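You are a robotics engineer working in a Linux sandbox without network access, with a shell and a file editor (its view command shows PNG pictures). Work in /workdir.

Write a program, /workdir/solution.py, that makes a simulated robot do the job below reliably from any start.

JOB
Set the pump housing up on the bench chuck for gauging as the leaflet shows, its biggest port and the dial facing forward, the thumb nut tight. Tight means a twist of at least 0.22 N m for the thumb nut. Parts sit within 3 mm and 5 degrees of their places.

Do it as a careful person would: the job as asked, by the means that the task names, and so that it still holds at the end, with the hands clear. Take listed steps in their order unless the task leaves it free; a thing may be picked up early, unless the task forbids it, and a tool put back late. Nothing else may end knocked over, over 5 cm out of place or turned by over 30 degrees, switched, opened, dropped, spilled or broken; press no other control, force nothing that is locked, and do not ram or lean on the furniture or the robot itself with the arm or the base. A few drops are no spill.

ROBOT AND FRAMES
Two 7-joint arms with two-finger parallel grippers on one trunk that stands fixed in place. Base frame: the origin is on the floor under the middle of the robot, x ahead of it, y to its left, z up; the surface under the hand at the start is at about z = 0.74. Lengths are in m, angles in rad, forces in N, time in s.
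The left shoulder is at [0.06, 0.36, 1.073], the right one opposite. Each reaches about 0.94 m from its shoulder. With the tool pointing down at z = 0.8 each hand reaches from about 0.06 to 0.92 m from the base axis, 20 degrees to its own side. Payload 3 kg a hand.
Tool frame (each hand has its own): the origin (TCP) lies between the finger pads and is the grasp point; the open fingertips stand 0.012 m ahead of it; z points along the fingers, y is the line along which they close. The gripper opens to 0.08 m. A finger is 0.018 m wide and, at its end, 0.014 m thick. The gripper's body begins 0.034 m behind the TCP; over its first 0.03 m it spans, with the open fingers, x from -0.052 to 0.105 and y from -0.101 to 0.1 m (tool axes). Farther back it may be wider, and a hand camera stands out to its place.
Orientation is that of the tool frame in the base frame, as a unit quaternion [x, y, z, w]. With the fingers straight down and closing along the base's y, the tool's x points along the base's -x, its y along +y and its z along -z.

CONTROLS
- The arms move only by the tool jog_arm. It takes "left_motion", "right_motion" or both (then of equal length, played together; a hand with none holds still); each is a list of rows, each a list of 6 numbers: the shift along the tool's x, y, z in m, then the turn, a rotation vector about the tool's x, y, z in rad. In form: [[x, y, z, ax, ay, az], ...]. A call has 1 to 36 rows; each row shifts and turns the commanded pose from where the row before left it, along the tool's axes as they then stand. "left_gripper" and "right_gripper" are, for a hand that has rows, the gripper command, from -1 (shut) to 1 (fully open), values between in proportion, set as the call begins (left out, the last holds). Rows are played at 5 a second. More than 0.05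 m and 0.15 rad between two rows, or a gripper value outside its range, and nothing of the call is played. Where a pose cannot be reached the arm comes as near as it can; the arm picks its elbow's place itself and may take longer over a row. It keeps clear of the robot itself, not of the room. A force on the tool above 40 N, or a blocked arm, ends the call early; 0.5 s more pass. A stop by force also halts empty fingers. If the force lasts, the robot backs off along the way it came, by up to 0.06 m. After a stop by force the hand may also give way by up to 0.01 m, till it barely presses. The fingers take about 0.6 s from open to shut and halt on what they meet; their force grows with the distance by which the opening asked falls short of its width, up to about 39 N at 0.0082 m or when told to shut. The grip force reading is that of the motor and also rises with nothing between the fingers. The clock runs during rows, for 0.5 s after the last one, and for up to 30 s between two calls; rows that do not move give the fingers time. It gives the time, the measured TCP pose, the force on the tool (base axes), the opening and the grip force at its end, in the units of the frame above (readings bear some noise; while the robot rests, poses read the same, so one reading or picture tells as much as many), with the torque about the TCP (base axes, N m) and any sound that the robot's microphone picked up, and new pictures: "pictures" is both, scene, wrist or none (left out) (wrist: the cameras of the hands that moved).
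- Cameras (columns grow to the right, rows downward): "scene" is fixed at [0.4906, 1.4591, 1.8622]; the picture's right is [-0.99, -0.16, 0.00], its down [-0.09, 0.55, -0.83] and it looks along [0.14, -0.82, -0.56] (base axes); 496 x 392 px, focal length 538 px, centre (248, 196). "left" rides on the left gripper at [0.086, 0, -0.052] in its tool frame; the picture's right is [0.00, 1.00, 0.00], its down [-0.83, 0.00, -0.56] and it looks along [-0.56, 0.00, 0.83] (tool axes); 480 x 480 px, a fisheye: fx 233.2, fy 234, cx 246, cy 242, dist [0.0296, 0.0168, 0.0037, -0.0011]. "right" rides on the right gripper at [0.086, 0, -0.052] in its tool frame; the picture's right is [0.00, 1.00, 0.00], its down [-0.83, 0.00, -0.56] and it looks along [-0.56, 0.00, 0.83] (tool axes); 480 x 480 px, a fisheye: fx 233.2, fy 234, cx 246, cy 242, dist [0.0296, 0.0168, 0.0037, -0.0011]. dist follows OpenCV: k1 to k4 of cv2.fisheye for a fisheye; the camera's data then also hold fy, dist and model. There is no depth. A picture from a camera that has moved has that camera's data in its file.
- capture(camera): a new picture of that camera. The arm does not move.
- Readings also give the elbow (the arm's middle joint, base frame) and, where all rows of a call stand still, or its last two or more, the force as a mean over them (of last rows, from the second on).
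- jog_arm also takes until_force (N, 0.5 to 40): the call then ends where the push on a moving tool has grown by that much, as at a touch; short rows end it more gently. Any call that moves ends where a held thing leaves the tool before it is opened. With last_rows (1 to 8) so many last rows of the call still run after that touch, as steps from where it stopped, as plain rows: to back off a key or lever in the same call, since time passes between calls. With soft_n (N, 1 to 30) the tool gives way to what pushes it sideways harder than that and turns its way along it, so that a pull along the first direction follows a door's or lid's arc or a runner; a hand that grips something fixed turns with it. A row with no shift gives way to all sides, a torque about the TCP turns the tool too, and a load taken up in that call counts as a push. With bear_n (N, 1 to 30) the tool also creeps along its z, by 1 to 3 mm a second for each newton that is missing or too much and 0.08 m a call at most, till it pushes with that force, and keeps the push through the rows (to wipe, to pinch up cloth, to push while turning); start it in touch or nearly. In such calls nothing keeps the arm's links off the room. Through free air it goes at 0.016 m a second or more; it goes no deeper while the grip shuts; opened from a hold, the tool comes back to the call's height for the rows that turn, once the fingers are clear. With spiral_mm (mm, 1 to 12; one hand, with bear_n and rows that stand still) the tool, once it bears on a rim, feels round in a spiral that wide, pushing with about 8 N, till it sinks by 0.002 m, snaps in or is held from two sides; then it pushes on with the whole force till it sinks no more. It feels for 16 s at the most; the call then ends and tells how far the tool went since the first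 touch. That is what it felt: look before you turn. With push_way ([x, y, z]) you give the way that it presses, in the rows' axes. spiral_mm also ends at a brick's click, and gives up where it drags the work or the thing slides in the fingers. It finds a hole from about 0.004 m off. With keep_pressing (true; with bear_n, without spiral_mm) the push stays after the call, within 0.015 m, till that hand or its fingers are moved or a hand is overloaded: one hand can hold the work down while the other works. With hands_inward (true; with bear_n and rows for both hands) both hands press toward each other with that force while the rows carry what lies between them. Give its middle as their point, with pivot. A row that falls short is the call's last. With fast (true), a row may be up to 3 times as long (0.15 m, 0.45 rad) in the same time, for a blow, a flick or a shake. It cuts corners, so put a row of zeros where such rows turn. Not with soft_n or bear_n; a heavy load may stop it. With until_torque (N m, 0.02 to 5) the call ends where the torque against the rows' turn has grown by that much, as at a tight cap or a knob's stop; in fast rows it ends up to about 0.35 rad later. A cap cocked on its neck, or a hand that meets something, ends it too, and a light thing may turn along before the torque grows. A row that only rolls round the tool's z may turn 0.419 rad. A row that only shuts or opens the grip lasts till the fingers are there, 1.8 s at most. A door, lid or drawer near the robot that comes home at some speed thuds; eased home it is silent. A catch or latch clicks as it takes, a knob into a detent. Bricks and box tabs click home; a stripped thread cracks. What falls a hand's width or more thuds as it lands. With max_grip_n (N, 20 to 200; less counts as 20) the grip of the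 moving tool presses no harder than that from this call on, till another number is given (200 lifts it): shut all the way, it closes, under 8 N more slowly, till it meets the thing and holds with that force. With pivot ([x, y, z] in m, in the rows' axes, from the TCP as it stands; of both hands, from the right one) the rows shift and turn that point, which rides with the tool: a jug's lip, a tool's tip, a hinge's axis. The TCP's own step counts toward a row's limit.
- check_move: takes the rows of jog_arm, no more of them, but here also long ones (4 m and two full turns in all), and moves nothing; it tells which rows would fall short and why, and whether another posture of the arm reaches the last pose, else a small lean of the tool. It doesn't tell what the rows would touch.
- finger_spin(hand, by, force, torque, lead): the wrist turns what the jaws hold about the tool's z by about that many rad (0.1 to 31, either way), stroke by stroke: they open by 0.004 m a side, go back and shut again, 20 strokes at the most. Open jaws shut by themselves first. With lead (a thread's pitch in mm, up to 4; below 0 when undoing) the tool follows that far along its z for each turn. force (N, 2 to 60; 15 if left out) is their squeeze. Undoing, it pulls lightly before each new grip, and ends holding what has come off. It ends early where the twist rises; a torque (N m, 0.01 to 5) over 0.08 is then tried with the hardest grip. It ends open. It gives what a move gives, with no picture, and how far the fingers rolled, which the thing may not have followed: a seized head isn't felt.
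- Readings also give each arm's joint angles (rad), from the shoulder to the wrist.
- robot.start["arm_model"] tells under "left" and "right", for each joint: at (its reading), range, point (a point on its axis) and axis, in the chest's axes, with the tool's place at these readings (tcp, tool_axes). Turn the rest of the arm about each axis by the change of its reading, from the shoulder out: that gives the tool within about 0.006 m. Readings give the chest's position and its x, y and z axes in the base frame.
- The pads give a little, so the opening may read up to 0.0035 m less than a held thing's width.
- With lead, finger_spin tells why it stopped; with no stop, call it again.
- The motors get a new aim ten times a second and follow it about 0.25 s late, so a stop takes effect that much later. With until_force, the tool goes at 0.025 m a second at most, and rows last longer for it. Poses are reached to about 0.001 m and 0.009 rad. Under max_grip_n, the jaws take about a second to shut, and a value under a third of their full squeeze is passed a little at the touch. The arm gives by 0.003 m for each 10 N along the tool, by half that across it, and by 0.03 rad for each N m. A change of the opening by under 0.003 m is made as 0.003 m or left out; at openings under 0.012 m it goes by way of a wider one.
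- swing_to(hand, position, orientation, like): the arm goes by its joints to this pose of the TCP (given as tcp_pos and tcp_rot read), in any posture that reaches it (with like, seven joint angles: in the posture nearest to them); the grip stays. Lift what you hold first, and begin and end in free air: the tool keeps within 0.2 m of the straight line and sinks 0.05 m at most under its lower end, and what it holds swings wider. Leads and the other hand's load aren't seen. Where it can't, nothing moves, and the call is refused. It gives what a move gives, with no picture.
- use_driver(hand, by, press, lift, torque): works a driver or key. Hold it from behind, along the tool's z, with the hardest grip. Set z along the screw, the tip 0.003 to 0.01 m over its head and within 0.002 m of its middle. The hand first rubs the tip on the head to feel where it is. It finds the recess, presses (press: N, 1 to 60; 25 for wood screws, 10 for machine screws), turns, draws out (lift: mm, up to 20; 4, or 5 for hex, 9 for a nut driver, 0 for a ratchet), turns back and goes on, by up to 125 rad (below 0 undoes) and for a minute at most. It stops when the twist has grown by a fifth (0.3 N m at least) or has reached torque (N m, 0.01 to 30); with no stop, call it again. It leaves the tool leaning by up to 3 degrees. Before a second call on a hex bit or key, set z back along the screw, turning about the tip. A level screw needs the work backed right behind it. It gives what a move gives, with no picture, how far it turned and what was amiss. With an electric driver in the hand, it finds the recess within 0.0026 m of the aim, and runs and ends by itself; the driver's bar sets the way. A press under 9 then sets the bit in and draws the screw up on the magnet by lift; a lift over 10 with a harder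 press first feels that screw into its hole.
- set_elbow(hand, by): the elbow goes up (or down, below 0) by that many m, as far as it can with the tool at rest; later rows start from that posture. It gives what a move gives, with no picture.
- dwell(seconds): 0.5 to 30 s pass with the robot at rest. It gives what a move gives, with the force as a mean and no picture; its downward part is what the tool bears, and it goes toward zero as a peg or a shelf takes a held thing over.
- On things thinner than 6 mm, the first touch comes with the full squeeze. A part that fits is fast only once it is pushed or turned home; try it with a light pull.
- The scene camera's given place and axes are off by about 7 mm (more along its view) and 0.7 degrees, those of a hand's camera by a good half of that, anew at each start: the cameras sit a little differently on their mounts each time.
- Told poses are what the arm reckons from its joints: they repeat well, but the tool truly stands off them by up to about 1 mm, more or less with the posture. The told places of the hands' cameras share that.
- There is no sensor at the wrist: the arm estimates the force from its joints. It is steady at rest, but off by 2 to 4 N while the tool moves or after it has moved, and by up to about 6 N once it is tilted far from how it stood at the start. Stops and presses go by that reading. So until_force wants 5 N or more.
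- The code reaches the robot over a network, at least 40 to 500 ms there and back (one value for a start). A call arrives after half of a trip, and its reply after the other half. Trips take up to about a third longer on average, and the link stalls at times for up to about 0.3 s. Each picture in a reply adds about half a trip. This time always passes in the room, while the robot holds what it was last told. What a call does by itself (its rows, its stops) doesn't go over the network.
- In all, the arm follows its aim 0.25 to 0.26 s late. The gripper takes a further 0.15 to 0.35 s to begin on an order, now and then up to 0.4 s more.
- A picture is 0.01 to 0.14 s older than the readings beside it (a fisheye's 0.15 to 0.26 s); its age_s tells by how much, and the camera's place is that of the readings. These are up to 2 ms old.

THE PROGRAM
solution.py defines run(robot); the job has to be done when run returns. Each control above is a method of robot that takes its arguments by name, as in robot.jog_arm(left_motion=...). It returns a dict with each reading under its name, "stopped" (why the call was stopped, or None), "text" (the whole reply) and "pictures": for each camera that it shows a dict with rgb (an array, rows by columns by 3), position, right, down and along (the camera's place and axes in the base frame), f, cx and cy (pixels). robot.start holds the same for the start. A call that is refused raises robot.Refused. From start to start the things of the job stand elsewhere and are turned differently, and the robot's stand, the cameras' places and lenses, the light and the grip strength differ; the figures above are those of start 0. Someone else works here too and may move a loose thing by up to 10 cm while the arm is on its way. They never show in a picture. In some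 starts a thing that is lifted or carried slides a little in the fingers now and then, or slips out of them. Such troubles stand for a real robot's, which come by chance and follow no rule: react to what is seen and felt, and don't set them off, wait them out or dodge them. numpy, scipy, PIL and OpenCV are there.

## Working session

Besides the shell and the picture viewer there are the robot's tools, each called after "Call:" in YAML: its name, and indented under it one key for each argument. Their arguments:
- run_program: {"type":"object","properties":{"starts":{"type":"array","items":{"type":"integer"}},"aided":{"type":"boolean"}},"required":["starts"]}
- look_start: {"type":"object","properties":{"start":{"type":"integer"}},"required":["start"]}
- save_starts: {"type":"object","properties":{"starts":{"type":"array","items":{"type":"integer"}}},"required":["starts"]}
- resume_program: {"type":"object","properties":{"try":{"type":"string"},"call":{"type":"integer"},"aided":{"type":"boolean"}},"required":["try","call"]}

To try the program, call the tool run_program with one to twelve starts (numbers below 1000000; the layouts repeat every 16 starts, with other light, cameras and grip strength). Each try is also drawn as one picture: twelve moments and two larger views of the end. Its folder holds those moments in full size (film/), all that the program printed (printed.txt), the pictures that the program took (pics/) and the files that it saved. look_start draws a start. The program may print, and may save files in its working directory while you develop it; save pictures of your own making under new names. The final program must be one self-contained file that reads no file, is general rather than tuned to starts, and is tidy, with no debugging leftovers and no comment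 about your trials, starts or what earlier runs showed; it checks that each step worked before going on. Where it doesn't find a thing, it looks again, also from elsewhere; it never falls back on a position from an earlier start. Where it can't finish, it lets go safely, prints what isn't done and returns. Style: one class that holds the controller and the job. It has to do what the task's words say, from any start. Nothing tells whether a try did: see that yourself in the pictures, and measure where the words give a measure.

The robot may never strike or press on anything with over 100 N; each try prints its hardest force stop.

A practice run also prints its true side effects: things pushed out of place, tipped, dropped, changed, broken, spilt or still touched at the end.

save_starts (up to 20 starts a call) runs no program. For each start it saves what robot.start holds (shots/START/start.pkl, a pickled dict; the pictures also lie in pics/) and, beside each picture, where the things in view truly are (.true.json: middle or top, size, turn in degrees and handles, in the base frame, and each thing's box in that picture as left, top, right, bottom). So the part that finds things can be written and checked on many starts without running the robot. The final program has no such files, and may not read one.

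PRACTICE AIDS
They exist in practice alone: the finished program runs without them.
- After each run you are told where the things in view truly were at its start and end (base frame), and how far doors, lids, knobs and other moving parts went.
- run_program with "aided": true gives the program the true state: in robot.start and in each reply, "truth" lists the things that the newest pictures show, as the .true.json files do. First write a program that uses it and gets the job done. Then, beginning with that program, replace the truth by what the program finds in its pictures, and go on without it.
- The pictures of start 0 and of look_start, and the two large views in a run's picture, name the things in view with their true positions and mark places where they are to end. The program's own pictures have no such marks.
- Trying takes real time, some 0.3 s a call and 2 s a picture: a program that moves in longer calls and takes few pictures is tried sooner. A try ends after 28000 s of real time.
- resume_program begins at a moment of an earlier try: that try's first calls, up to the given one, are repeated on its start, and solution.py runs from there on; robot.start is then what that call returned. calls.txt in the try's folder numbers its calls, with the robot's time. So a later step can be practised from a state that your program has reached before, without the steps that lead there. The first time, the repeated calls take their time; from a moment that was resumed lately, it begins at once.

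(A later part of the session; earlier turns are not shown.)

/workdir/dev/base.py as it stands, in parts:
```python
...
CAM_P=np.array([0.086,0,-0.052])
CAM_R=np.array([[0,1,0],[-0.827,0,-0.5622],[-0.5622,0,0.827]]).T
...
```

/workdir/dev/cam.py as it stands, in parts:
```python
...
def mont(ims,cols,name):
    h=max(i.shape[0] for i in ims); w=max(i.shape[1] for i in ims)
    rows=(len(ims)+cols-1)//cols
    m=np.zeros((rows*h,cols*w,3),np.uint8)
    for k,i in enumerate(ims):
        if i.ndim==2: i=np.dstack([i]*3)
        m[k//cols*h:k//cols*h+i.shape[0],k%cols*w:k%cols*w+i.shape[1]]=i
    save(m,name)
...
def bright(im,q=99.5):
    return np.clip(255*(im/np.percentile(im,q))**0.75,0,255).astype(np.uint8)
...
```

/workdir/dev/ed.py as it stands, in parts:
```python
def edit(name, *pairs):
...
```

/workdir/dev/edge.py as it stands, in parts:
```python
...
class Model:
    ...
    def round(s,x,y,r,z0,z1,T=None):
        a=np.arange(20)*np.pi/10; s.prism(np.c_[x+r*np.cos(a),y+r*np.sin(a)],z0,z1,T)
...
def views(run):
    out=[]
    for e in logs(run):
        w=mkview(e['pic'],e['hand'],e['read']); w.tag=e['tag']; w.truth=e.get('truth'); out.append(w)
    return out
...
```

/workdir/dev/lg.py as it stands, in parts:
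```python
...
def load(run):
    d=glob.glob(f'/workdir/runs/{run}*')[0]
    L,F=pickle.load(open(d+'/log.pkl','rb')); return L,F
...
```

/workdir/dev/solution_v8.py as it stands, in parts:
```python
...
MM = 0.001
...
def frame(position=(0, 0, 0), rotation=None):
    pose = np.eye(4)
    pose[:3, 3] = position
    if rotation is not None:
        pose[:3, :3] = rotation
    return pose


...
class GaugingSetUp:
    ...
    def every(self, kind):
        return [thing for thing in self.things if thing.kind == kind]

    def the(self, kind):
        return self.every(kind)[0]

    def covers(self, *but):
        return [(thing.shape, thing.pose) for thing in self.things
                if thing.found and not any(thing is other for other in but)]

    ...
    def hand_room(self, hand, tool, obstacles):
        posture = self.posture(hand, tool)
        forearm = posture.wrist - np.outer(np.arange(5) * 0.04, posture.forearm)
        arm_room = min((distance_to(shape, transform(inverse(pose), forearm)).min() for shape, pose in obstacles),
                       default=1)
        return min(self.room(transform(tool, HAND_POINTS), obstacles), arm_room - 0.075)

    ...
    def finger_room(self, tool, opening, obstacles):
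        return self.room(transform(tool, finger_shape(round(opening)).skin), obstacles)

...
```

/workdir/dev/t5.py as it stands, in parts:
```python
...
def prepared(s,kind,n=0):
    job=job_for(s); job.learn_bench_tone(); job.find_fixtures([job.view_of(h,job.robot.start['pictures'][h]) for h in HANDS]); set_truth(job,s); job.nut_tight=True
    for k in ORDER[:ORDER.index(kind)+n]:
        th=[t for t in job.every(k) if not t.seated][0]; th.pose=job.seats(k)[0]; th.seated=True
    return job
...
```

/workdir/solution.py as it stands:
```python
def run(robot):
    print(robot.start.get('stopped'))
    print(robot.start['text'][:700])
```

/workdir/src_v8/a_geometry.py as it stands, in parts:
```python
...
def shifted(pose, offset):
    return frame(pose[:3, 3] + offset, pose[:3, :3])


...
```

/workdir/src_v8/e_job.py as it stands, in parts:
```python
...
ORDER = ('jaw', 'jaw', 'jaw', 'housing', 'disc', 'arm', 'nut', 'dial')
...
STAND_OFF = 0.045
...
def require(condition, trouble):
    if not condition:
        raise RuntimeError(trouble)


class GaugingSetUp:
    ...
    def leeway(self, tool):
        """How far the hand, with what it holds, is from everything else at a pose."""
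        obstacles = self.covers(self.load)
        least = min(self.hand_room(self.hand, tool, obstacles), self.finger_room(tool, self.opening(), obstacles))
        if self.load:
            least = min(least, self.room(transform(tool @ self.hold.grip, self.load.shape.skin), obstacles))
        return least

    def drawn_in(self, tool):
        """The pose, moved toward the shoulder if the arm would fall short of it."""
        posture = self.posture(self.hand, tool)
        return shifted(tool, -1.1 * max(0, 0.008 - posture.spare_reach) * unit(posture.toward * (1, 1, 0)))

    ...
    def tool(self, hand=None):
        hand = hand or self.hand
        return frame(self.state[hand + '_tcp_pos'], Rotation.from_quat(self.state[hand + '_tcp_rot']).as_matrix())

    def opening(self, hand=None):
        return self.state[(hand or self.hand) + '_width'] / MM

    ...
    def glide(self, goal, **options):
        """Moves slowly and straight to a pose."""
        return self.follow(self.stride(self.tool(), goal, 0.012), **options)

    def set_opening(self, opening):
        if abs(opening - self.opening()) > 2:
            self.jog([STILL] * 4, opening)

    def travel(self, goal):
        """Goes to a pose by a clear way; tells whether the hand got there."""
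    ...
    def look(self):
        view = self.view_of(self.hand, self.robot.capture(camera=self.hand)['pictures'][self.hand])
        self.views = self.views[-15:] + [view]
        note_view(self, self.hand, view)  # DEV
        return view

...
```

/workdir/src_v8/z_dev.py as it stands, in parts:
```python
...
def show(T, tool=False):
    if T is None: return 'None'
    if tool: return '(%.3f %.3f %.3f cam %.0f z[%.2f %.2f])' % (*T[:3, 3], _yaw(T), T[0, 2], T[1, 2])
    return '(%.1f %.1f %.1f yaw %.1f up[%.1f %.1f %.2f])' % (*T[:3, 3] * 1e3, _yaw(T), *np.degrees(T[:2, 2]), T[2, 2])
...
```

Call:
resume_program:
  try: "043_start241"
  call: 159

```text
start 241: the program ran to its end; ended at 365 s after 0 calls; force stops 0; side effects: check jaw1 is still touched; picture: runs/045_start241/film.png
truly, at the start (base frame, m): top jaw middle [0.629, 0.095, 0.754], turned -120.0 degrees; top jaw middle [0.795, 0.229, 0.754], turned -95.0 degrees; top jaw middle [0.69, 0.173, 0.754], turned -51.0 degrees; pump housing middle [0.632, 0.364, 0.784], turned -64.0 degrees; setting disc middle [0.574, -0.127, 0.775], turned -91.0 degrees; gauge arm middle [0.793, -0.205, 0.747], turned -121.0 degrees; dial gauge middle [0.816, -0.323, 0.802], turned -85.0 degrees; thumb nut middle [0.583, -0.324, 0.754], turned -91.0 degrees; gauge rest middle [0.816, -0.323, 0.765], turned -85.0 degrees
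truly, at the end (base frame, m): top jaw middle [0.73, 0.02, 0.827], turned 180.0 degrees; top jaw middle [0.801, 0.34, 0.765], turned 98.0 degrees; top jaw middle [0.775, 0.046, 0.827], turned 60.0 degrees; pump housing middle [0.632, 0.364, 0.784], turned -64.0 degrees; setting disc middle [0.574, -0.127, 0.775], turned -91.0 degrees; gauge arm middle [0.793, -0.205, 0.747], turned -121.0 degrees; dial gauge middle [0.816, -0.323, 0.802], turned -85.0 degrees; thumb nut middle [0.583, -0.324, 0.754], turned -91.0 degrees; leaflet middle [0.989, 0.07, 0.873], turned -90.0 degrees
stopped in row 3 (left hand): the force on the tool changed by as much as was asked; the commanded pose now lies on the row's line, as far along as the tool got
t: 365.2
left_tcp_pos: [0.8012, 0.3507, 0.7796]
left_tcp_rot: [0.647, -0.643, 0.291, 0.288]
left_ft_force: [-0.9, 3.1, -1.3]
left_torque: [-0.02, -0.34, 0.1]
left_width: 0.0205
left_grip_force: 33.4
left_joint angles: [-0.311, 1.171, 0.248, 1.086, 0.658, 1.173, 1.033]
left_elbow: [0.373, 0.4399, 1.1221]
right_tcp_pos: [0.4799, -0.3996, 1.1004]
right_tcp_rot: [0.0, 1.0, 0.0, -0.003]
right_ft_force: [0.9, 1.1, 1.7]
right_torque: [-0.1, 0.17, -0.09]
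right_width: 0.08
right_grip_force: 0.0
right_joint angles: [-0.124, -0.403, 0.028, 2.412, 0.01, 1.138, -0.103]
right_elbow: [0.012, -0.3519, 1.3961]
left joints allow a turn about the tool's z of: [5.061, -1.047]
chest position: [0.0, 0.0001, 1.073
```

```bash
ls /workdir/runs | tail -2
```

```text
044_start258
045_start241
```

Call:
resume_program:
  try: "043_start241"
  call: 205

```text
start 241: the program ran to its end; ended at 448 s after 0 calls; force stops 1, the hardest at 47 N; side effects: check housing is still touched; picture: runs/046_start241/film.png
truly, at the start (base frame, m): top jaw middle [0.629, 0.095, 0.754], turned -120.0 degrees; top jaw middle [0.795, 0.229, 0.754], turned -95.0 degrees; top jaw middle [0.69, 0.173, 0.754], turned -51.0 degrees; pump housing middle [0.632, 0.364, 0.784], turned -64.0 degrees; setting disc middle [0.574, -0.127, 0.775], turned -91.0 degrees; gauge arm middle [0.793, -0.205, 0.747], turned -121.0 degrees; dial gauge middle [0.816, -0.323, 0.802], turned -85.0 degrees; thumb nut middle [0.583, -0.324, 0.754], turned -91.0 degrees; gauge rest middle [0.816, -0.323, 0.765], turned -85.0 degrees
truly, at the end (base frame, m): top jaw middle [0.73, 0.02, 0.827], turned -180.0 degrees; top jaw middle [0.775, -0.006, 0.827], turned -60.0 degrees; top jaw middle [0.775, 0.046, 0.827], turned 60.0 degrees; pump housing middle [0.759, 0.021, 0.901], turned -102.0 degrees; setting disc middle [0.574, -0.127, 0.775], turned -91.0 degrees; gauge arm middle [0.793, -0.205, 0.747], turned -121.0 degrees; dial gauge middle [0.816, -0.323, 0.802], turned -85.0 degrees; thumb nut middle [0.583, -0.324, 0.754], turned -91.0 degrees; leaflet middle [0.989, 0.07, 0.873], turned -90.0 degrees; gauge rest middle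 [0.816, -0.323, 0.765], turned -85.0 degrees
None
t: 448.1
left_tcp_pos: [0.7861, 0.0542, 0.9341]
left_tcp_rot: [0.306, 0.952, -0.002, 0.0]
left_ft_force: [0.9, 1.1, -10.4]
left_torque: [0.09, -0.14, -0.01]
left_width: 0.0115
left_grip_force: 33.4
left_joint angles: [0.197, 1.016, 0.4, 0.894, -0.347, 1.285, -0.103]
left_elbow: [0.356, 0.2679, 1.1751]
right_tcp_pos: [0.4804, -0.3994, 1.1001]
right_tcp_rot: [0.0, 1.0, 0.0, -0.003]
right_ft_force: [0.5, 0.5, 0.6]
right_torque: [-0.02, 0.17, -0.09]
right_width: 0.08
right_grip_force: 0.0
right_joint angles: [-0.122, -0.403, 0.028, 2.412, 0.01, 1.136, -0.103]
right_elbow: [0.013, -0.3519, 1.3961]
left joints allow a turn about the tool's z of: [3.665, -2.269]
chest position: [0.0003, 0.0001, 1.0
```

```bash
cd /workdir/dev; sed -n 215,320p ../runs/043_start241/calls.txt | awk '{printf "%s:%s:%s  ",$1,$2,substr($4,1,3)} END{print ""}'; ls ../runs/045_start241; tail -3 ../runs/045_start241/calls.txt
python3 - <<'E'
import json,glob,numpy as np
from base import *
caps=[l.split() for l in open('/workdir/runs/043_start241/calls.txt') if 'capture' in l]
fs=[f for f in sorted(glob.glob('/workdir/runs/043_start241/pics/*.json')) if not f.split('/')[-1].startswith('000')]
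for c,f in zip(caps,fs):
    d=json.load(open(f)); R=np.array([d['right'],d['down'],d['along']]).T@CAM_R.T; p=np.array(d['position'])-R@CAM_P
    if int(c[0])>=231: print(c[0],c[1],f.split('/')[-1][:-5],p.round(3),'cam %.0f'%np.degrees(np.arctan2(R[1,0],R[0,0])),R[:2,2].round(2))
E
```

```text
215:491.8:jog  216:492.0:cap  217:493.6:jog  218:495.3:jog  219:497.2:jog  220:498.4:jog  221:498.6:cap  222:504.1:jog  223:504.2:cap  224:505.3:jog  225:505.5:cap  226:506.6:jog  227:508.0:jog  228:509.9:jog  229:512.8:jog  230:514.2:jog  231:514.4:cap  232:521.4:jog  233:523.5:jog  234:527.4:jog  235:527.5:cap  236:529.0:jog  237:529.2:cap  238:530.8:jog  239:532.5:jog  240:534.3:jog  241:535.6:jog  242:535.8:cap  243:544.1:jog  244:546.8:jog  245:547.0:cap  246:548.0:jog  247:548.2:cap  248:549.3:jog  249:552.3:jog  250:554.2:jog  251:556.5:jog  252:558.0:jog  253:558.1:cap  254:560.1:jog  255:567.5:jog  256:567.6:cap  257:569.5:jog  258:569.7:cap  259:571.4:jog  260:573.1:jog  261:574.9:jog  262:576.2:jog  263:576.4:cap  264:582.1:jog  265:582.3:cap  266:583.4:jog  267:583.5:cap  268:585.8:jog  269:587.7:jog  270:590.4:jog  271:591.9:jog  272:592.1:cap  273:594.3:jog  274:600.8:jog  275:601.0:cap  276:602.8:jog  277:603.0:cap  278:604.6:jog  279:606.3:jog  280:608.2:jog  281:609.4:jog  282:609.6:cap  283:616.6:jog  284:616.8:cap  285:618.0:jog  286:618.2:cap  287:619.4:jog  288:620.9:jog  289:622.8:jog  290:690.1:fin  291:755.4:fin  292:790.9:fin  293:792.4:jog  294:792.5:cap  295:794.7:jog  296:801.8:jog  297:802.0:cap  298:803.8:jog  299:805.4:jog  300:807.1:jog  301:808.7:jog  302:808.9:cap  303:816.0:jog  304:816.1:cap  305:817.4:jog  306:817.5:cap  307:819.0:jog  308:821.8:jog  309:823.6:jog  310:826.4:jog  311:827.8:jog  312:828.0:cap  313:829.8:jog  314:837.8:jog  315:838.7:jog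  316:838.9:cap  317:842.3:jog  318:842.4:cap  319:847.4:jog  
calls.txt
film
film.png
printed.txt
solution.py
157 363.1 s jog_arm
158 363.2 s capture
159 365.2 s jog_arm
231 514.4 268_left [0.783 0.055 0.947] cam 134 [ 0.11 -0.12]
235 527.5 272_right [ 0.579 -0.14   0.885] cam 105 [-0.09  0.33]
237 529.2 274_right [ 0.578 -0.14   0.841] cam 105 [-0.09  0.33]
242 535.8 280_right [ 0.573 -0.125  0.826] cam 105 [-0.09  0.33]
245 547.0 283_right [0.764 0.018 0.988] cam -30 [ 0.3  -0.17]
247 548.2 285_right [0.762 0.019 0.982] cam -30 [ 0.3  -0.17]
253 558.1 291_right [0.747 0.027 0.962] cam -30 [ 0.3  -0.17]
256 567.6 295_right [ 0.789 -0.213  0.883] cam -121 [0.09 0.15]
258 569.7 297_right [ 0.79  -0.212  0.797] cam -121 [0.09 0.14]
263 576.4 302_right [ 0.793 -0.205  0.778] cam -121 [0.09 0.14]
265 582.3 304_right [ 0.76  -0.031  1.021] cam -90 [0.01 0.17]
267 583.5 306_right [ 0.76  -0.031  1.013] cam -90 [-0.    0.17]
272 592.1 311_right [ 0.76  -0.038  1.016] cam -90 [-0.    0.17]
275 601.0 315_right [ 0.584 -0.327  0.884] cam -75 [-0.    0.01]
277 603.0 317_right [ 0.586 -0.327  0.804] cam -75 [ 0. -0.]
282 609.6 322_right [ 0.583 -0.326  0.784] cam -75 [ 0. -0.]
284 616.8 324_right [ 0.761 -0.079  1.026] cam -75 [-0.    0.02]
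286 618.2 326_right [ 0.761 -0.079  1.019] cam -75 [-0.    0.01]
294 792.5 336_right [ 0.76  -0.08   1.045] cam -102 [0.01 0.03]
297 802.0 340_right [ 0.812 -0.324  0.872] cam 5 [0.17 0.02]
302 808.9 345_right [ 0.818 -0.324  0.882] cam 5 [0.17 0.02]
304 816.1 347_right [0.761 0.021 1.074] cam 0 [ 0.18 -0.  ]
306 817.5 349_right [0.762 0.02  1.065] cam 0 [0.17 0.01]
312 828.0 355_right [0.754 0.02  1.055] cam 0 [0.18 0.  ]
316 838.9 359_right [0.703 0.055 1.035] cam 145 [ 0.21 -0.14]
318 842.4 361_right [ 0.704 -0.043  1.049] cam -135 [0.18 0.18]
```

Call:
resume_program:
  try: "043_start241"
  call: 180

```text
start 241: the program ran to its end; ended at 401 s after 0 calls; force stops 0; side effects: check jaw1 is still touched; picture: runs/047_start241/film.png
truly, at the start (base frame, m): top jaw middle [0.629, 0.095, 0.754], turned -120.0 degrees; top jaw middle [0.795, 0.229, 0.754], turned -95.0 degrees; top jaw middle [0.69, 0.173, 0.754], turned -51.0 degrees; pump housing middle [0.632, 0.364, 0.784], turned -64.0 degrees; setting disc middle [0.574, -0.127, 0.775], turned -91.0 degrees; gauge arm middle [0.793, -0.205, 0.747], turned -121.0 degrees; dial gauge middle [0.816, -0.323, 0.802], turned -85.0 degrees; thumb nut middle [0.583, -0.324, 0.754], turned -91.0 degrees; gauge rest middle [0.816, -0.323, 0.765], turned -85.0 degrees
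truly, at the end (base frame, m): top jaw middle [0.73, 0.02, 0.827], turned 180.0 degrees; top jaw middle [0.776, -0.006, 0.842], turned -59.0 degrees; top jaw middle [0.775, 0.046, 0.827], turned 60.0 degrees; pump housing middle [0.632, 0.364, 0.784], turned -64.0 degrees; setting disc middle [0.574, -0.127, 0.775], turned -91.0 degrees; gauge arm middle [0.793, -0.205, 0.747], turned -121.0 degrees; dial gauge middle [0.816, -0.323, 0.802], turned -85.0 degrees; thumb nut middle [0.583, -0.324, 0.754], turned -91.0 degrees; leaflet middle [0.989, 0.07, 0.873], turned -90.0 degrees; gauge rest middle [0.816, -0.323, 0.765], turned -85.0 degrees
None
t: 401.2
left_tcp_pos: [0.7697, 0.0032, 0.8442]
left_tcp_rot: [0.464, 0.811, -0.166, 0.315]
left_ft_force: [0.1, 1.1, -0.6]
left_torque: [0.07, -0.22, -0.06]
left_width: 0.0205
left_grip_force: 33.4
left_joint angles: [-0.136, 1.08, 0.696, 1.545, -0.311, 0.138, -0.66]
left_elbow: [0.373, 0.3499, 1.1661]
right_tcp_pos: [0.4799, -0.3994, 1.1005]
right_tcp_rot: [0.0, 1.0, -0.001, -0.003]
right_ft_force: [1.4, 1.7, -0.3]
right_torque: [-0.07, 0.22, -0.01]
right_width: 0.08
right_grip_force: 0.0
right_joint angles: [-0.124, -0.403, 0.028, 2.412, 0.01, 1.138, -0.103]
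right_elbow: [0.012, -0.3519, 1.3961]
left joints allow a turn about the tool's z of: [3.491, -3.665]
chest position: [0.0, 0.0002,
```

```bash
cd /workdir/dev; python3 - <<'E'
from cam import *
ims=[]
for n in ('194','197','205','210','212','214','216','223'):
    im=np.array(Image.open(f'/workdir/runs/043_start241/pics/{n}_left.png').convert('RGB')); im=np.ascontiguousarray(bright(im)[40:440,60:420]); cv2.putText(im,n,(4,16),0,0.6,(255,255,0),2); ims.append(im)
mont(ims,4,'a')
E
```

```text
(no output)
```

View /workdir/pics/a.png

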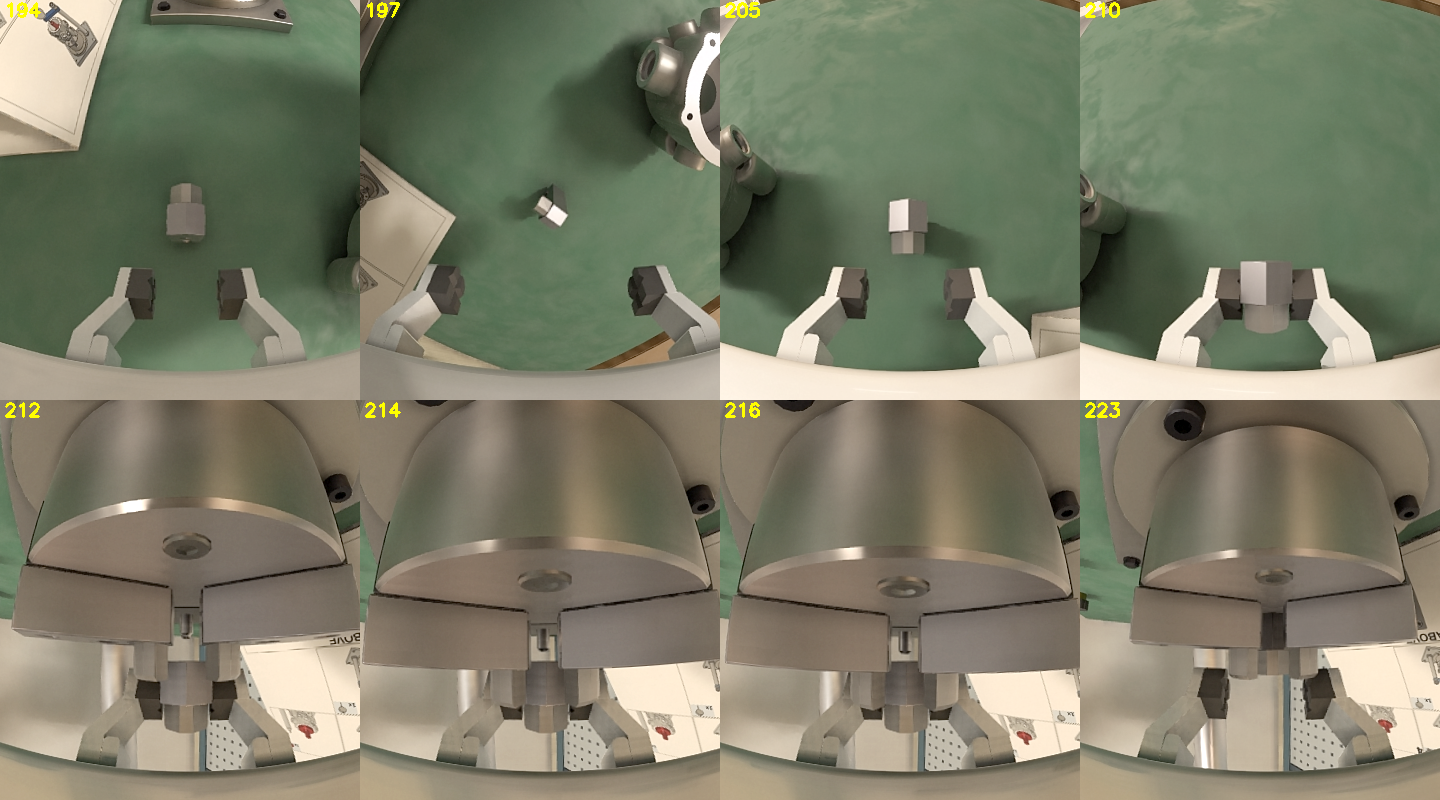

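Call:
resume_program:
  try: "043_start241"
  call: 187

```text
start 241: the program ran to its end; ended at 410 s after 0 calls; force stops 0; side effects: none; picture: runs/048_start241/film.png
truly, at the start (base frame, m): top jaw middle [0.629, 0.095, 0.754], turned -120.0 degrees; top jaw middle [0.795, 0.229, 0.754], turned -95.0 degrees; top jaw middle [0.69, 0.173, 0.754], turned -51.0 degrees; pump housing middle [0.632, 0.364, 0.784], turned -64.0 degrees; setting disc middle [0.574, -0.127, 0.775], turned -91.0 degrees; gauge arm middle [0.793, -0.205, 0.747], turned -121.0 degrees; dial gauge middle [0.816, -0.323, 0.802], turned -85.0 degrees; thumb nut middle [0.583, -0.324, 0.754], turned -91.0 degrees; gauge rest middle [0.816, -0.323, 0.765], turned -85.0 degrees
truly, at the end (base frame, m): top jaw middle [0.73, 0.02, 0.827], turned 180.0 degrees; top jaw middle [0.775, -0.006, 0.827], turned -60.0 degrees; top jaw middle [0.775, 0.046, 0.827], turned 60.0 degrees; pump housing middle [0.632, 0.364, 0.784], turned -64.0 degrees; setting disc middle [0.574, -0.127, 0.775], turned -91.0 degrees; gauge arm middle [0.793, -0.205, 0.747], turned -121.0 degrees; dial gauge middle [0.816, -0.323, 0.802], turned -85.0 degrees; thumb nut middle [0.583, -0.324, 0.754], turned -91.0 degrees; leaflet middle [0.989, 0.07, 0.873], turned -90.0 degrees; gauge rest middle [0.816, -0.323, 0.765], turned -85.0 degrees
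None
t: 409.6
left_tcp_pos: [0.7684, 0.0036, 0.8292]
left_tcp_rot: [0.466, 0.811, -0.171, 0.311]
left_ft_force: [1.2, 1.4, -0.7]
left_mean force: [1.15, 1.37, -0.64]
left_torque: [0.04, -0.19, 0.01]
left_width: 0.0345
left_grip_force: 0.1
left_joint angles: [-0.14, 1.115, 0.702, 1.529, -0.314, 0.145, -0.681]
left_elbow: [0.3761, 0.351, 1.156]
right_tcp_pos: [0.4797, -0.3996, 1.1003]
right_tcp_rot: [0.0, 1.0, 0.0, -0.003]
right_ft_force: [1.6, 1.5, -1.0]
right_mean force: [1.61, 1.47, -1.05]
right_torque: [-0.05, 0.28, -0.07]
right_width: 0.08
right_grip_force: 0.2
right_joint angles: [-0.124, -0.403, 0.028, 2.412, 0.01, 1.138, -0.103]
right_elbow: [0.0118, -0.352, 1.3961]
left joints allow a turn
```

Call:
resume_program:
  try: "043_start241"
  call: 188

```text
start 241: the program ran to its end; ended at 411 s after 0 calls; force stops 1, the hardest at 47 N; side effects: check jaw2 is still touched; picture: runs/049_start241/film.png
truly, at the start (base frame, m): top jaw middle [0.629, 0.095, 0.754], turned -120.0 degrees; top jaw middle [0.795, 0.229, 0.754], turned -95.0 degrees; top jaw middle [0.69, 0.173, 0.754], turned -51.0 degrees; pump housing middle [0.632, 0.364, 0.784], turned -64.0 degrees; setting disc middle [0.574, -0.127, 0.775], turned -91.0 degrees; gauge arm middle [0.793, -0.205, 0.747], turned -121.0 degrees; dial gauge middle [0.816, -0.323, 0.802], turned -85.0 degrees; thumb nut middle [0.583, -0.324, 0.754], turned -91.0 degrees; gauge rest middle [0.816, -0.323, 0.765], turned -85.0 degrees
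truly, at the end (base frame, m): top jaw middle [0.73, 0.02, 0.827], turned -180.0 degrees; top jaw middle [0.775, -0.006, 0.827], turned -60.0 degrees; top jaw middle [0.775, 0.046, 0.827], turned 59.0 degrees; pump housing middle [0.632, 0.364, 0.784], turned -64.0 degrees; setting disc middle [0.574, -0.127, 0.775], turned -91.0 degrees; gauge arm middle [0.793, -0.205, 0.747], turned -121.0 degrees; dial gauge middle [0.816, -0.323, 0.802], turned -85.0 degrees; thumb nut middle [0.583, -0.324, 0.754], turned -91.0 degrees; leaflet middle [0.989, 0.07, 0.873], turned -90.0 degrees; gauge rest middle [0.816, -0.323, 0.765], turned -85.0 degrees
stopped in row 4 (left hand): the force on the tool passed its limit at 47 N (the readings are from after the stop); the commanded pose is now the measured one
t: 411.1
left_tcp_pos: [0.7587, 0.0123, 0.8476]
left_tcp_rot: [0.475, 0.803, -0.179, 0.312]
left_ft_force: [3.7, 0.6, 5.6]
left_torque: [0.06, -0.16, -0.13]
left_width: 0.0348
left_grip_force: 1.3
left_joint angles: [-0.206, 1.073, 0.752, 1.606, -0.318, 0.148, -0.707]
left_elbow: [0.371, 0.3679, 1.1711]
right_tcp_pos: [0.4796, -0.3996, 1.1009]
right_tcp_rot: [0.0, 1.0, -0.001, -0.002]
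right_ft_force: [0.9, 1.2, 0.8]
right_torque: [0.0, 0.17, -0.12]
right_width: 0.08
right_grip_force: 0.0
right_joint angles: [-0.124, -0.405, 0.026, 2.412, 0.01, 1.136, -0.103]
right_elbow: [0.012, -0.3519, 1.3961]
left joints allow a turn about the tool's z of: [3.491, -3.665]
chest position: [-0.0002, 0.0002,
```

Call:
resume_program:
  try: "043_start241"
  call: 190

```text
start 241: the program ran to its end; ended at 414 s after 0 calls; force stops 1, the hardest at 47 N; side effects: none; picture: runs/050_start241/film.png
truly, at the start (base frame, m): top jaw middle [0.629, 0.095, 0.754], turned -120.0 degrees; top jaw middle [0.795, 0.229, 0.754], turned -95.0 degrees; top jaw middle [0.69, 0.173, 0.754], turned -51.0 degrees; pump housing middle [0.632, 0.364, 0.784], turned -64.0 degrees; setting disc middle [0.574, -0.127, 0.775], turned -91.0 degrees; gauge arm middle [0.793, -0.205, 0.747], turned -121.0 degrees; dial gauge middle [0.816, -0.323, 0.802], turned -85.0 degrees; thumb nut middle [0.583, -0.324, 0.754], turned -91.0 degrees; gauge rest middle [0.816, -0.323, 0.765], turned -85.0 degrees
truly, at the end (base frame, m): top jaw middle [0.73, 0.02, 0.827], turned -180.0 degrees; top jaw middle [0.775, -0.006, 0.827], turned -60.0 degrees; top jaw middle [0.775, 0.046, 0.827], turned 60.0 degrees; pump housing middle [0.632, 0.364, 0.784], turned -64.0 degrees; setting disc middle [0.574, -0.127, 0.775], turned -91.0 degrees; gauge arm middle [0.793, -0.205, 0.747], turned -121.0 degrees; dial gauge middle [0.816, -0.323, 0.802], turned -85.0 degrees; thumb nut middle [0.583, -0.324, 0.754], turned -91.0 degrees; leaflet middle [0.989, 0.07, 0.873], turned -90.0 degrees; gauge rest middle [0.816, -0.323, 0.765], turned -85.0 degrees
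None
t: 413.7
left_tcp_pos: [0.7574, 0.0118, 0.8446]
left_tcp_rot: [0.477, 0.804, -0.179, 0.308]
left_ft_force: [-0.2, 2.5, -2.1]
left_mean force: [-0.01, 1.78, -1.32]
left_torque: [-0.12, -0.33, -0.05]
left_width: 0.08
left_grip_force: 0.1
left_joint angles: [-0.204, 1.075, 0.75, 1.606, -0.318, 0.154, -0.709]
left_elbow: [0.3721, 0.367, 1.17]
right_tcp_pos: [0.4798, -0.3996, 1.1003]
right_tcp_rot: [0.0, 1.0, 0.0, -0.003]
right_ft_force: [1.4, 0.9, -0.5]
right_mean force: [1.4, 1.14, -0.32]
right_torque: [0.0, 0.22, -0.07]
right_width: 0.08
right_grip_force: 0.2
right_joint angles: [-0.124, -0.403, 0.028, 2.412, 0.01, 1.138, -0.103]
right_elbow: [0.0118, -0.352, 1.3961]
left joints allow a turn a
```

```bash
cd /workdir; cp dev/solution_v8.py solution.py; cd dev; export OMP_NUM_THREADS=1
cat > t29.py <<'E'
from t5 import *
job=prepared(1,'jaw',0); 
seats=job.seats('jaw'); J=job.every('jaw')
for t,s in zip(J,seats): t.pose=s; t.seated=True
th=J[0]; print(show(th.pose),show(job.the('chuck').pose))
T=frame([0.7684,0.0036,0.8292],Rotation.from_quat([0.466,0.811,-0.171,0.311]).as_matrix())
for b in range(0,50,5):
    A=T@frame(Z*-b*MM); print(b,round(job.finger_room(A,34.6,job.covers(th))*1e3,1),round(job.hand_room('left',A,job.covers(th))*1e3,1))
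E
python3 t29.py
```

```text
(778 -12 814 yaw 120) (760 20 740 yaw 0)
0 0.0 3.5
5 2.4 7.3
10 -0.5 8.5
15 -0.9 10.3
20 -0.5 14.0
25 -0.6 17.8
30 -0.7 21.3
35 -0.6 25.1
40 2.4 28.8
45 5.7 32.6
```

```bash
cd /workdir/dev; export OMP_NUM_THREADS=1
python3 - <<'E'
from ed import edit
edit('e_job','''            if thing.seated:
                thing.pose = seat
''','''            if thing.seated:
                thing.pose, self.slack = seat, 0.0
''',
'''        camera = rotation @ self.mount[self.hand][:3]
        self.set_opening(80)
''','''        camera = rotation @ self.mount[self.hand][:3]
''',
'''                    and self.leeway(tool) > 0.02):
                return self.look() if self.travel(tool) else None
''','''                    and min(self.leeway(tool), self.finger_room(tool, 80, self.covers())) > 0.02):
                if not self.travel(tool):
                    break
                self.set_opening(80)
                return self.look()
''',
'''        obstacles, slack = self.covers(thing), slack + self.slack
        backed = tool @ frame(Z * -0.025)
        if any(self.finger_room(at, grasp.opening, obstacles) < 0.0015 - slack for at in (tool, backed)):
            return np.inf
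        body = min(self.hand_room(hand, at, obstacles) for at in (tool, backed, raised))
        way_in = (shifted(tool @ frame(Z * -STAND_OFF), Z * up) for up in (0, 0.03, 0.06, 0.09))
''','''        obstacles = self.covers(thing)
        way_out = [tool @ frame(Z * -back) for back in np.linspace(0, STAND_OFF, 4)]
        if any(self.finger_room(at, grasp.opening, obstacles) < 0.0015 - slack for at in way_out):
            return np.inf
        body = min(self.hand_room(hand, at, obstacles) for at in (tool, way_out[2], raised))
        way_in = (shifted(way_out[-1], Z * up) for up in (0, 0.03, 0.06, 0.09))
''',
'''option.start, 30, lowest - option.cost)''','''option.start, 30, lowest - option.cost, self.slack)''',
'''        """What it costs to have the part in this grasp at a pose and to raise it from there."""''',
'''        """What it costs to have the part in this grasp at a pose and to raise it from there.
        The hand may come nearer to other things than usual by slack."""''',
'''        self.set_opening(grasp.opening)
        self.views = self.views[-2:]
''','''        self.set_opening(min(grasp.opening, self.opening()))
        self.views = self.views[-2:]
''',
'''            require(self.travel(stop), f'the hand did not get to the {thing.name}')
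''','''            require(self.travel(stop), f'the hand did not get to the {thing.name}')
            self.set_opening(grasp.opening)
''',
'''        self.glide(self.drawn_in(self.tool() @ frame(Z * -STAND_OFF)))
''','''        if not self.glide(self.drawn_in(self.tool() @ frame(Z * -STAND_OFF)), until_force=12):
            self.glide(self.drawn_in(shifted(self.tool(), Z * STAND_OFF)), until_force=12)
''',
'''require(attempts[kind] < 10 + 3 * ORDER.count(kind)''','''require(attempts[kind] < 13 + 3 * ORDER.count(kind)''')
E
grep -n "slack" ../src/e_job.py; python3 build.py; python3 t3.py 0 16 p > /tmp/o3; diff <(sed -E 's/^([0-9]+) [^|]*\|/\1 |/; s/ [0-9]+s$//' /tmp/o2) <(sed -E 's/^([0-9]+) [^|]*\|/\1 |/; s/ [0-9]+s$//' /tmp/o3) && echo same
```

```text
56:        self.slack = 0.0
124:                thing.pose, self.slack = seat, 0.0
241:        for clearance in (ROOMY, NARROW - self.slack):
245:        return self.crossing(start, goal, NARROW - self.slack, 0.35)
603:    def pose_cost(self, hand, thing, grasp, pose, rise, limit=np.inf, slack=0.0):
605:        The hand may come nearer to other things than usual by slack."""
616:        if any(self.finger_room(at, grasp.opening, obstacles) < 0.0015 - slack for at in way_out):
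620:        if body < NARROW - slack or any(self.hand_room(hand, at, obstacles) < NARROW - slack for at in way_in):
630:            return ((hulls @ pose[2, :3]).min(1) + pose[2, 3] > self.bench - self.slack) & (aims @ pose[2, :3] < -0.15)
649:            first = option.cost + self.pose_cost(*holding, option.start, 30, lowest - option.cost, self.slack)
743:        for way, thing in product([self.first_detour] + [self.clearing] * (self.slack > 0.0015), things):
747:        self.slack = min(0.003, self.slack + 0.001)
755:        costs = [self.pose_cost(self.hand, self.load, grasp, goal, rise, slack=0.002)
1864 lines
same
```

```bash
cd /workdir; ls; ls dev | head -80; wc -l src/*; cat dev/build.py
```

```text
dev
pics
runs
shots
solution.py
src
src_v1
src_v2
src_v3
src_v4
src_v5
src_v6
src_v7
src_v8
start0
arm221.pkl
b1.py
b2.py
b3.py
base.py
brief.sh
build.py
cam.py
col.py
dial.pkl
e1.py
e2.py
e3.py
e4.py
e5.py
ed.py
edge.py
found0.pkl
found16.pkl
g1.py
g2.py
g3.py
g4.py
g5.py
g6.py
hous.pkl
jt.py
lg.py
m1.py
m2.py
m3.py
m4.py
m5.py
m6.py
mkres.py
mkres2.py
nut201.pkl
o1.txt
o2.txt
o3.txt
p1.py
p2.py
p3.py
p4.py
p5.py
p6.py
p7.py
p8.py
par.pkl
par2.pkl
pf.py
slips.py
solution_v6.py
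solution_v8.py
st.py
st2.py
sum.sh
sv.py
t1.py
t10.py
t11.py
t12.py
t13.py
t14.py
t15.py
t16.py
t17.py
t18.py
t19.py
t2.py
t20.py
t21.py
t22.py
t23.py
t24.py
t25.py
t26.py
t27.py
t28.py
t29.py
  179 src/a_geometry.py
  148 src/b_models.py
  331 src/c_vision.py
  128 src/d_grasps.py
 1027 src/e_job.py
   51 src/z_dev.py
 1864 total
import sys,glob,re
parts=sorted(glob.glob('/workdir/src/[a-y]_*.py'))
s=''.join(open(p).read() for p in parts)
if 'final' in sys.argv: s=''.join(l for l in s.splitlines(True) if not l.rstrip().endswith('# DEV'))
else: s+=open('/workdir/src/z_dev.py').read()
for p in sys.argv[1:]:
    if p.endswith('.py'): s+=open(p).read()
open('/workdir/solution.py','w').write(s); compile(s,'solution','exec'); print(len(s.splitlines()),'lines')
```

```bash
cd /workdir; python3 dev/build.py; cat src/z_dev.py; cat dev/sum.sh; cat dev/brief.sh
```

```text
1864 lines


# ================================================================ development aids
import pickle as _pickle, time as _time, traceback as _tb
np.set_printoptions(suppress=True, precision=2, linewidth=250, legacy='1.25')
_LOG = []; _FITS = []; _TRUTH = {}; _T0 = _time.time(); _OUT = []
def log(*a):
    s = ' '.join(str(round(x, 3) if isinstance(x, float) else x) for x in a); _OUT.append(s)
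    with open('log.txt', 'a') as f: f.write(s + '\n')
def _yaw(T): return np.degrees(np.arctan2(T[1, 0], T[0, 0]))
def show(T, tool=False):
    if T is None: return 'None'
    if tool: return '(%.3f %.3f %.3f cam %.0f z[%.2f %.2f])' % (*T[:3, 3], _yaw(T), T[0, 2], T[1, 2])
    return '(%.1f %.1f %.1f yaw %.1f up[%.1f %.1f %.2f])' % (*T[:3, 3] * 1e3, _yaw(T), *np.degrees(T[:2, 2]), T[2, 2])
def off(A, B):
    return '[%.2f %.2f %.2f | %.1f %.1f %.1f]' % (*(A[:3, 3] - B[:3, 3]) * 1e3, *np.degrees(turn_vector(A[:3, :3] @ B[:3, :3].T)))
def versus(job, kind, T):
    c = transform(T, SHAPES[kind].centre)
    ts = [t for t in _TRUTH.get('t') or [] if t['name'] == NAMES.get(kind, 'gauge rest')]
    if not ts: return ''
    t = min(ts, key=lambda t: np.linalg.norm(t['centre'] - c))
    return 'truth %s yaw %s tilt %s d %s' % (t['centre'], t['yaw'], t['tilt'], ((c - t['centre']) * 1e3).round(1))
def note_view(job, hand, view):
    view.number = len(_LOG)
    _LOG.append(dict(hand=hand, tool=view.tool, mount=job.mount[hand], opening=job.opening(), tone=job.bench_tone[hand], t=job.state['t'],
        pic=_TRUTH['pic'], truth=_TRUTH.get('t'), things=[(t.kind, t.pose.copy()) for t in job.things if t.found], call=_TRUTH.get('n', 0)))
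    log('      view', view.number, 'call', _TRUTH.get('n', 0))
def note_fit(view, thing, score):
    _FITS.append((getattr(view, 'number', -1), thing.kind, thing.pose.copy(), score))
class _Spy:
    def __init__(s, r): s._r = r; s.start = r.start; s.Refused = r.Refused
    def __getattr__(s, name):
        f = getattr(s._r, name)
        def g(**k):
            r = f(**k); _TRUTH['n'] = _TRUTH.get('n', 0) + 1
            if r.get('truth'): _TRUTH['t'] = r['truth']
            if name == 'capture': _TRUTH['pic'] = r['pictures'][k['camera']]
            for key in r:
                if 'sound' in key or 'hear' in key: log('   SOUND', key, r[key])
            with open('replies.txt', 'a') as o: o.write('%d %s %s\n%s\n\n' % (_TRUTH['n'], name, {a: (len(b) if 'motion' in a else b) for a, b in k.items()}, r['text']))
            return r
        return g
_run = run
def run(robot):
    try:
        _run(_Spy(robot))
    except Exception:
        log(_tb.format_exc()); print('CRASH', _tb.format_exc()[-300:])
    finally:
        _pickle.dump((_LOG, _FITS), open('log.pkl', 'wb'))
        print('real s', round(_time.time() - _T0), 'cpu', round(_time.process_time()), 'views', len(_LOG))
#!/bin/bash
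# brief anomalies of runs
for d in /workdir/runs/$1*; do echo "== $(basename $d)"; grep -E "SETBACK|failed|stopped|Traceback|Error|SOUND|SWUNG" $d/log.txt | grep -vE "rose to the torque|sank and bears|held thing left" | cut -c1-${2:-150}
python3 - $d <<'P'
import sys,re
t=open(sys.argv[1]+'/log.txt').read()
f=lambda p:[float(x) for x in re.findall(p,t)]
print('  min approach',min(f(r'approach ([\d.]+)'),default=0),'held',min(f(r'held ([\d.]+)'),default=0),'released',min(f(r'released ([\d.]+)'),default=0),'found',min(f(r'found \w+ ([\d.]+)'),default=0),'grip',max(f(r'gripped [\d.]+ ([\d.]+)'),default=0),'base',[(k,float(s)) for k,s in re.findall(r'base (\w+) ([\d.]+)',t) if float(s)<0.45],'spins',t.count(' spin '),'insp',re.findall(r'inspect (\w+ [\d.]+)',t))
P
done
#!/bin/bash
grep -vE "view|base |hover|judge .* False|leads|down |inspect" /workdir/runs/$1*/log.txt | sed -E 's/truth \[([^]]*)\] yaw (\S+) tilt (\S+) d.*/T[\1] \2 \3/; s/^(  held [0-9.]+) .*/\1/' | cut -c1-${2:-150} | awk '/^  held/{h=h" "$2; next} /^ approach/{h=h" a"$2; next} {if(h!=""){print "  ..."h; h=""}; print}'
```

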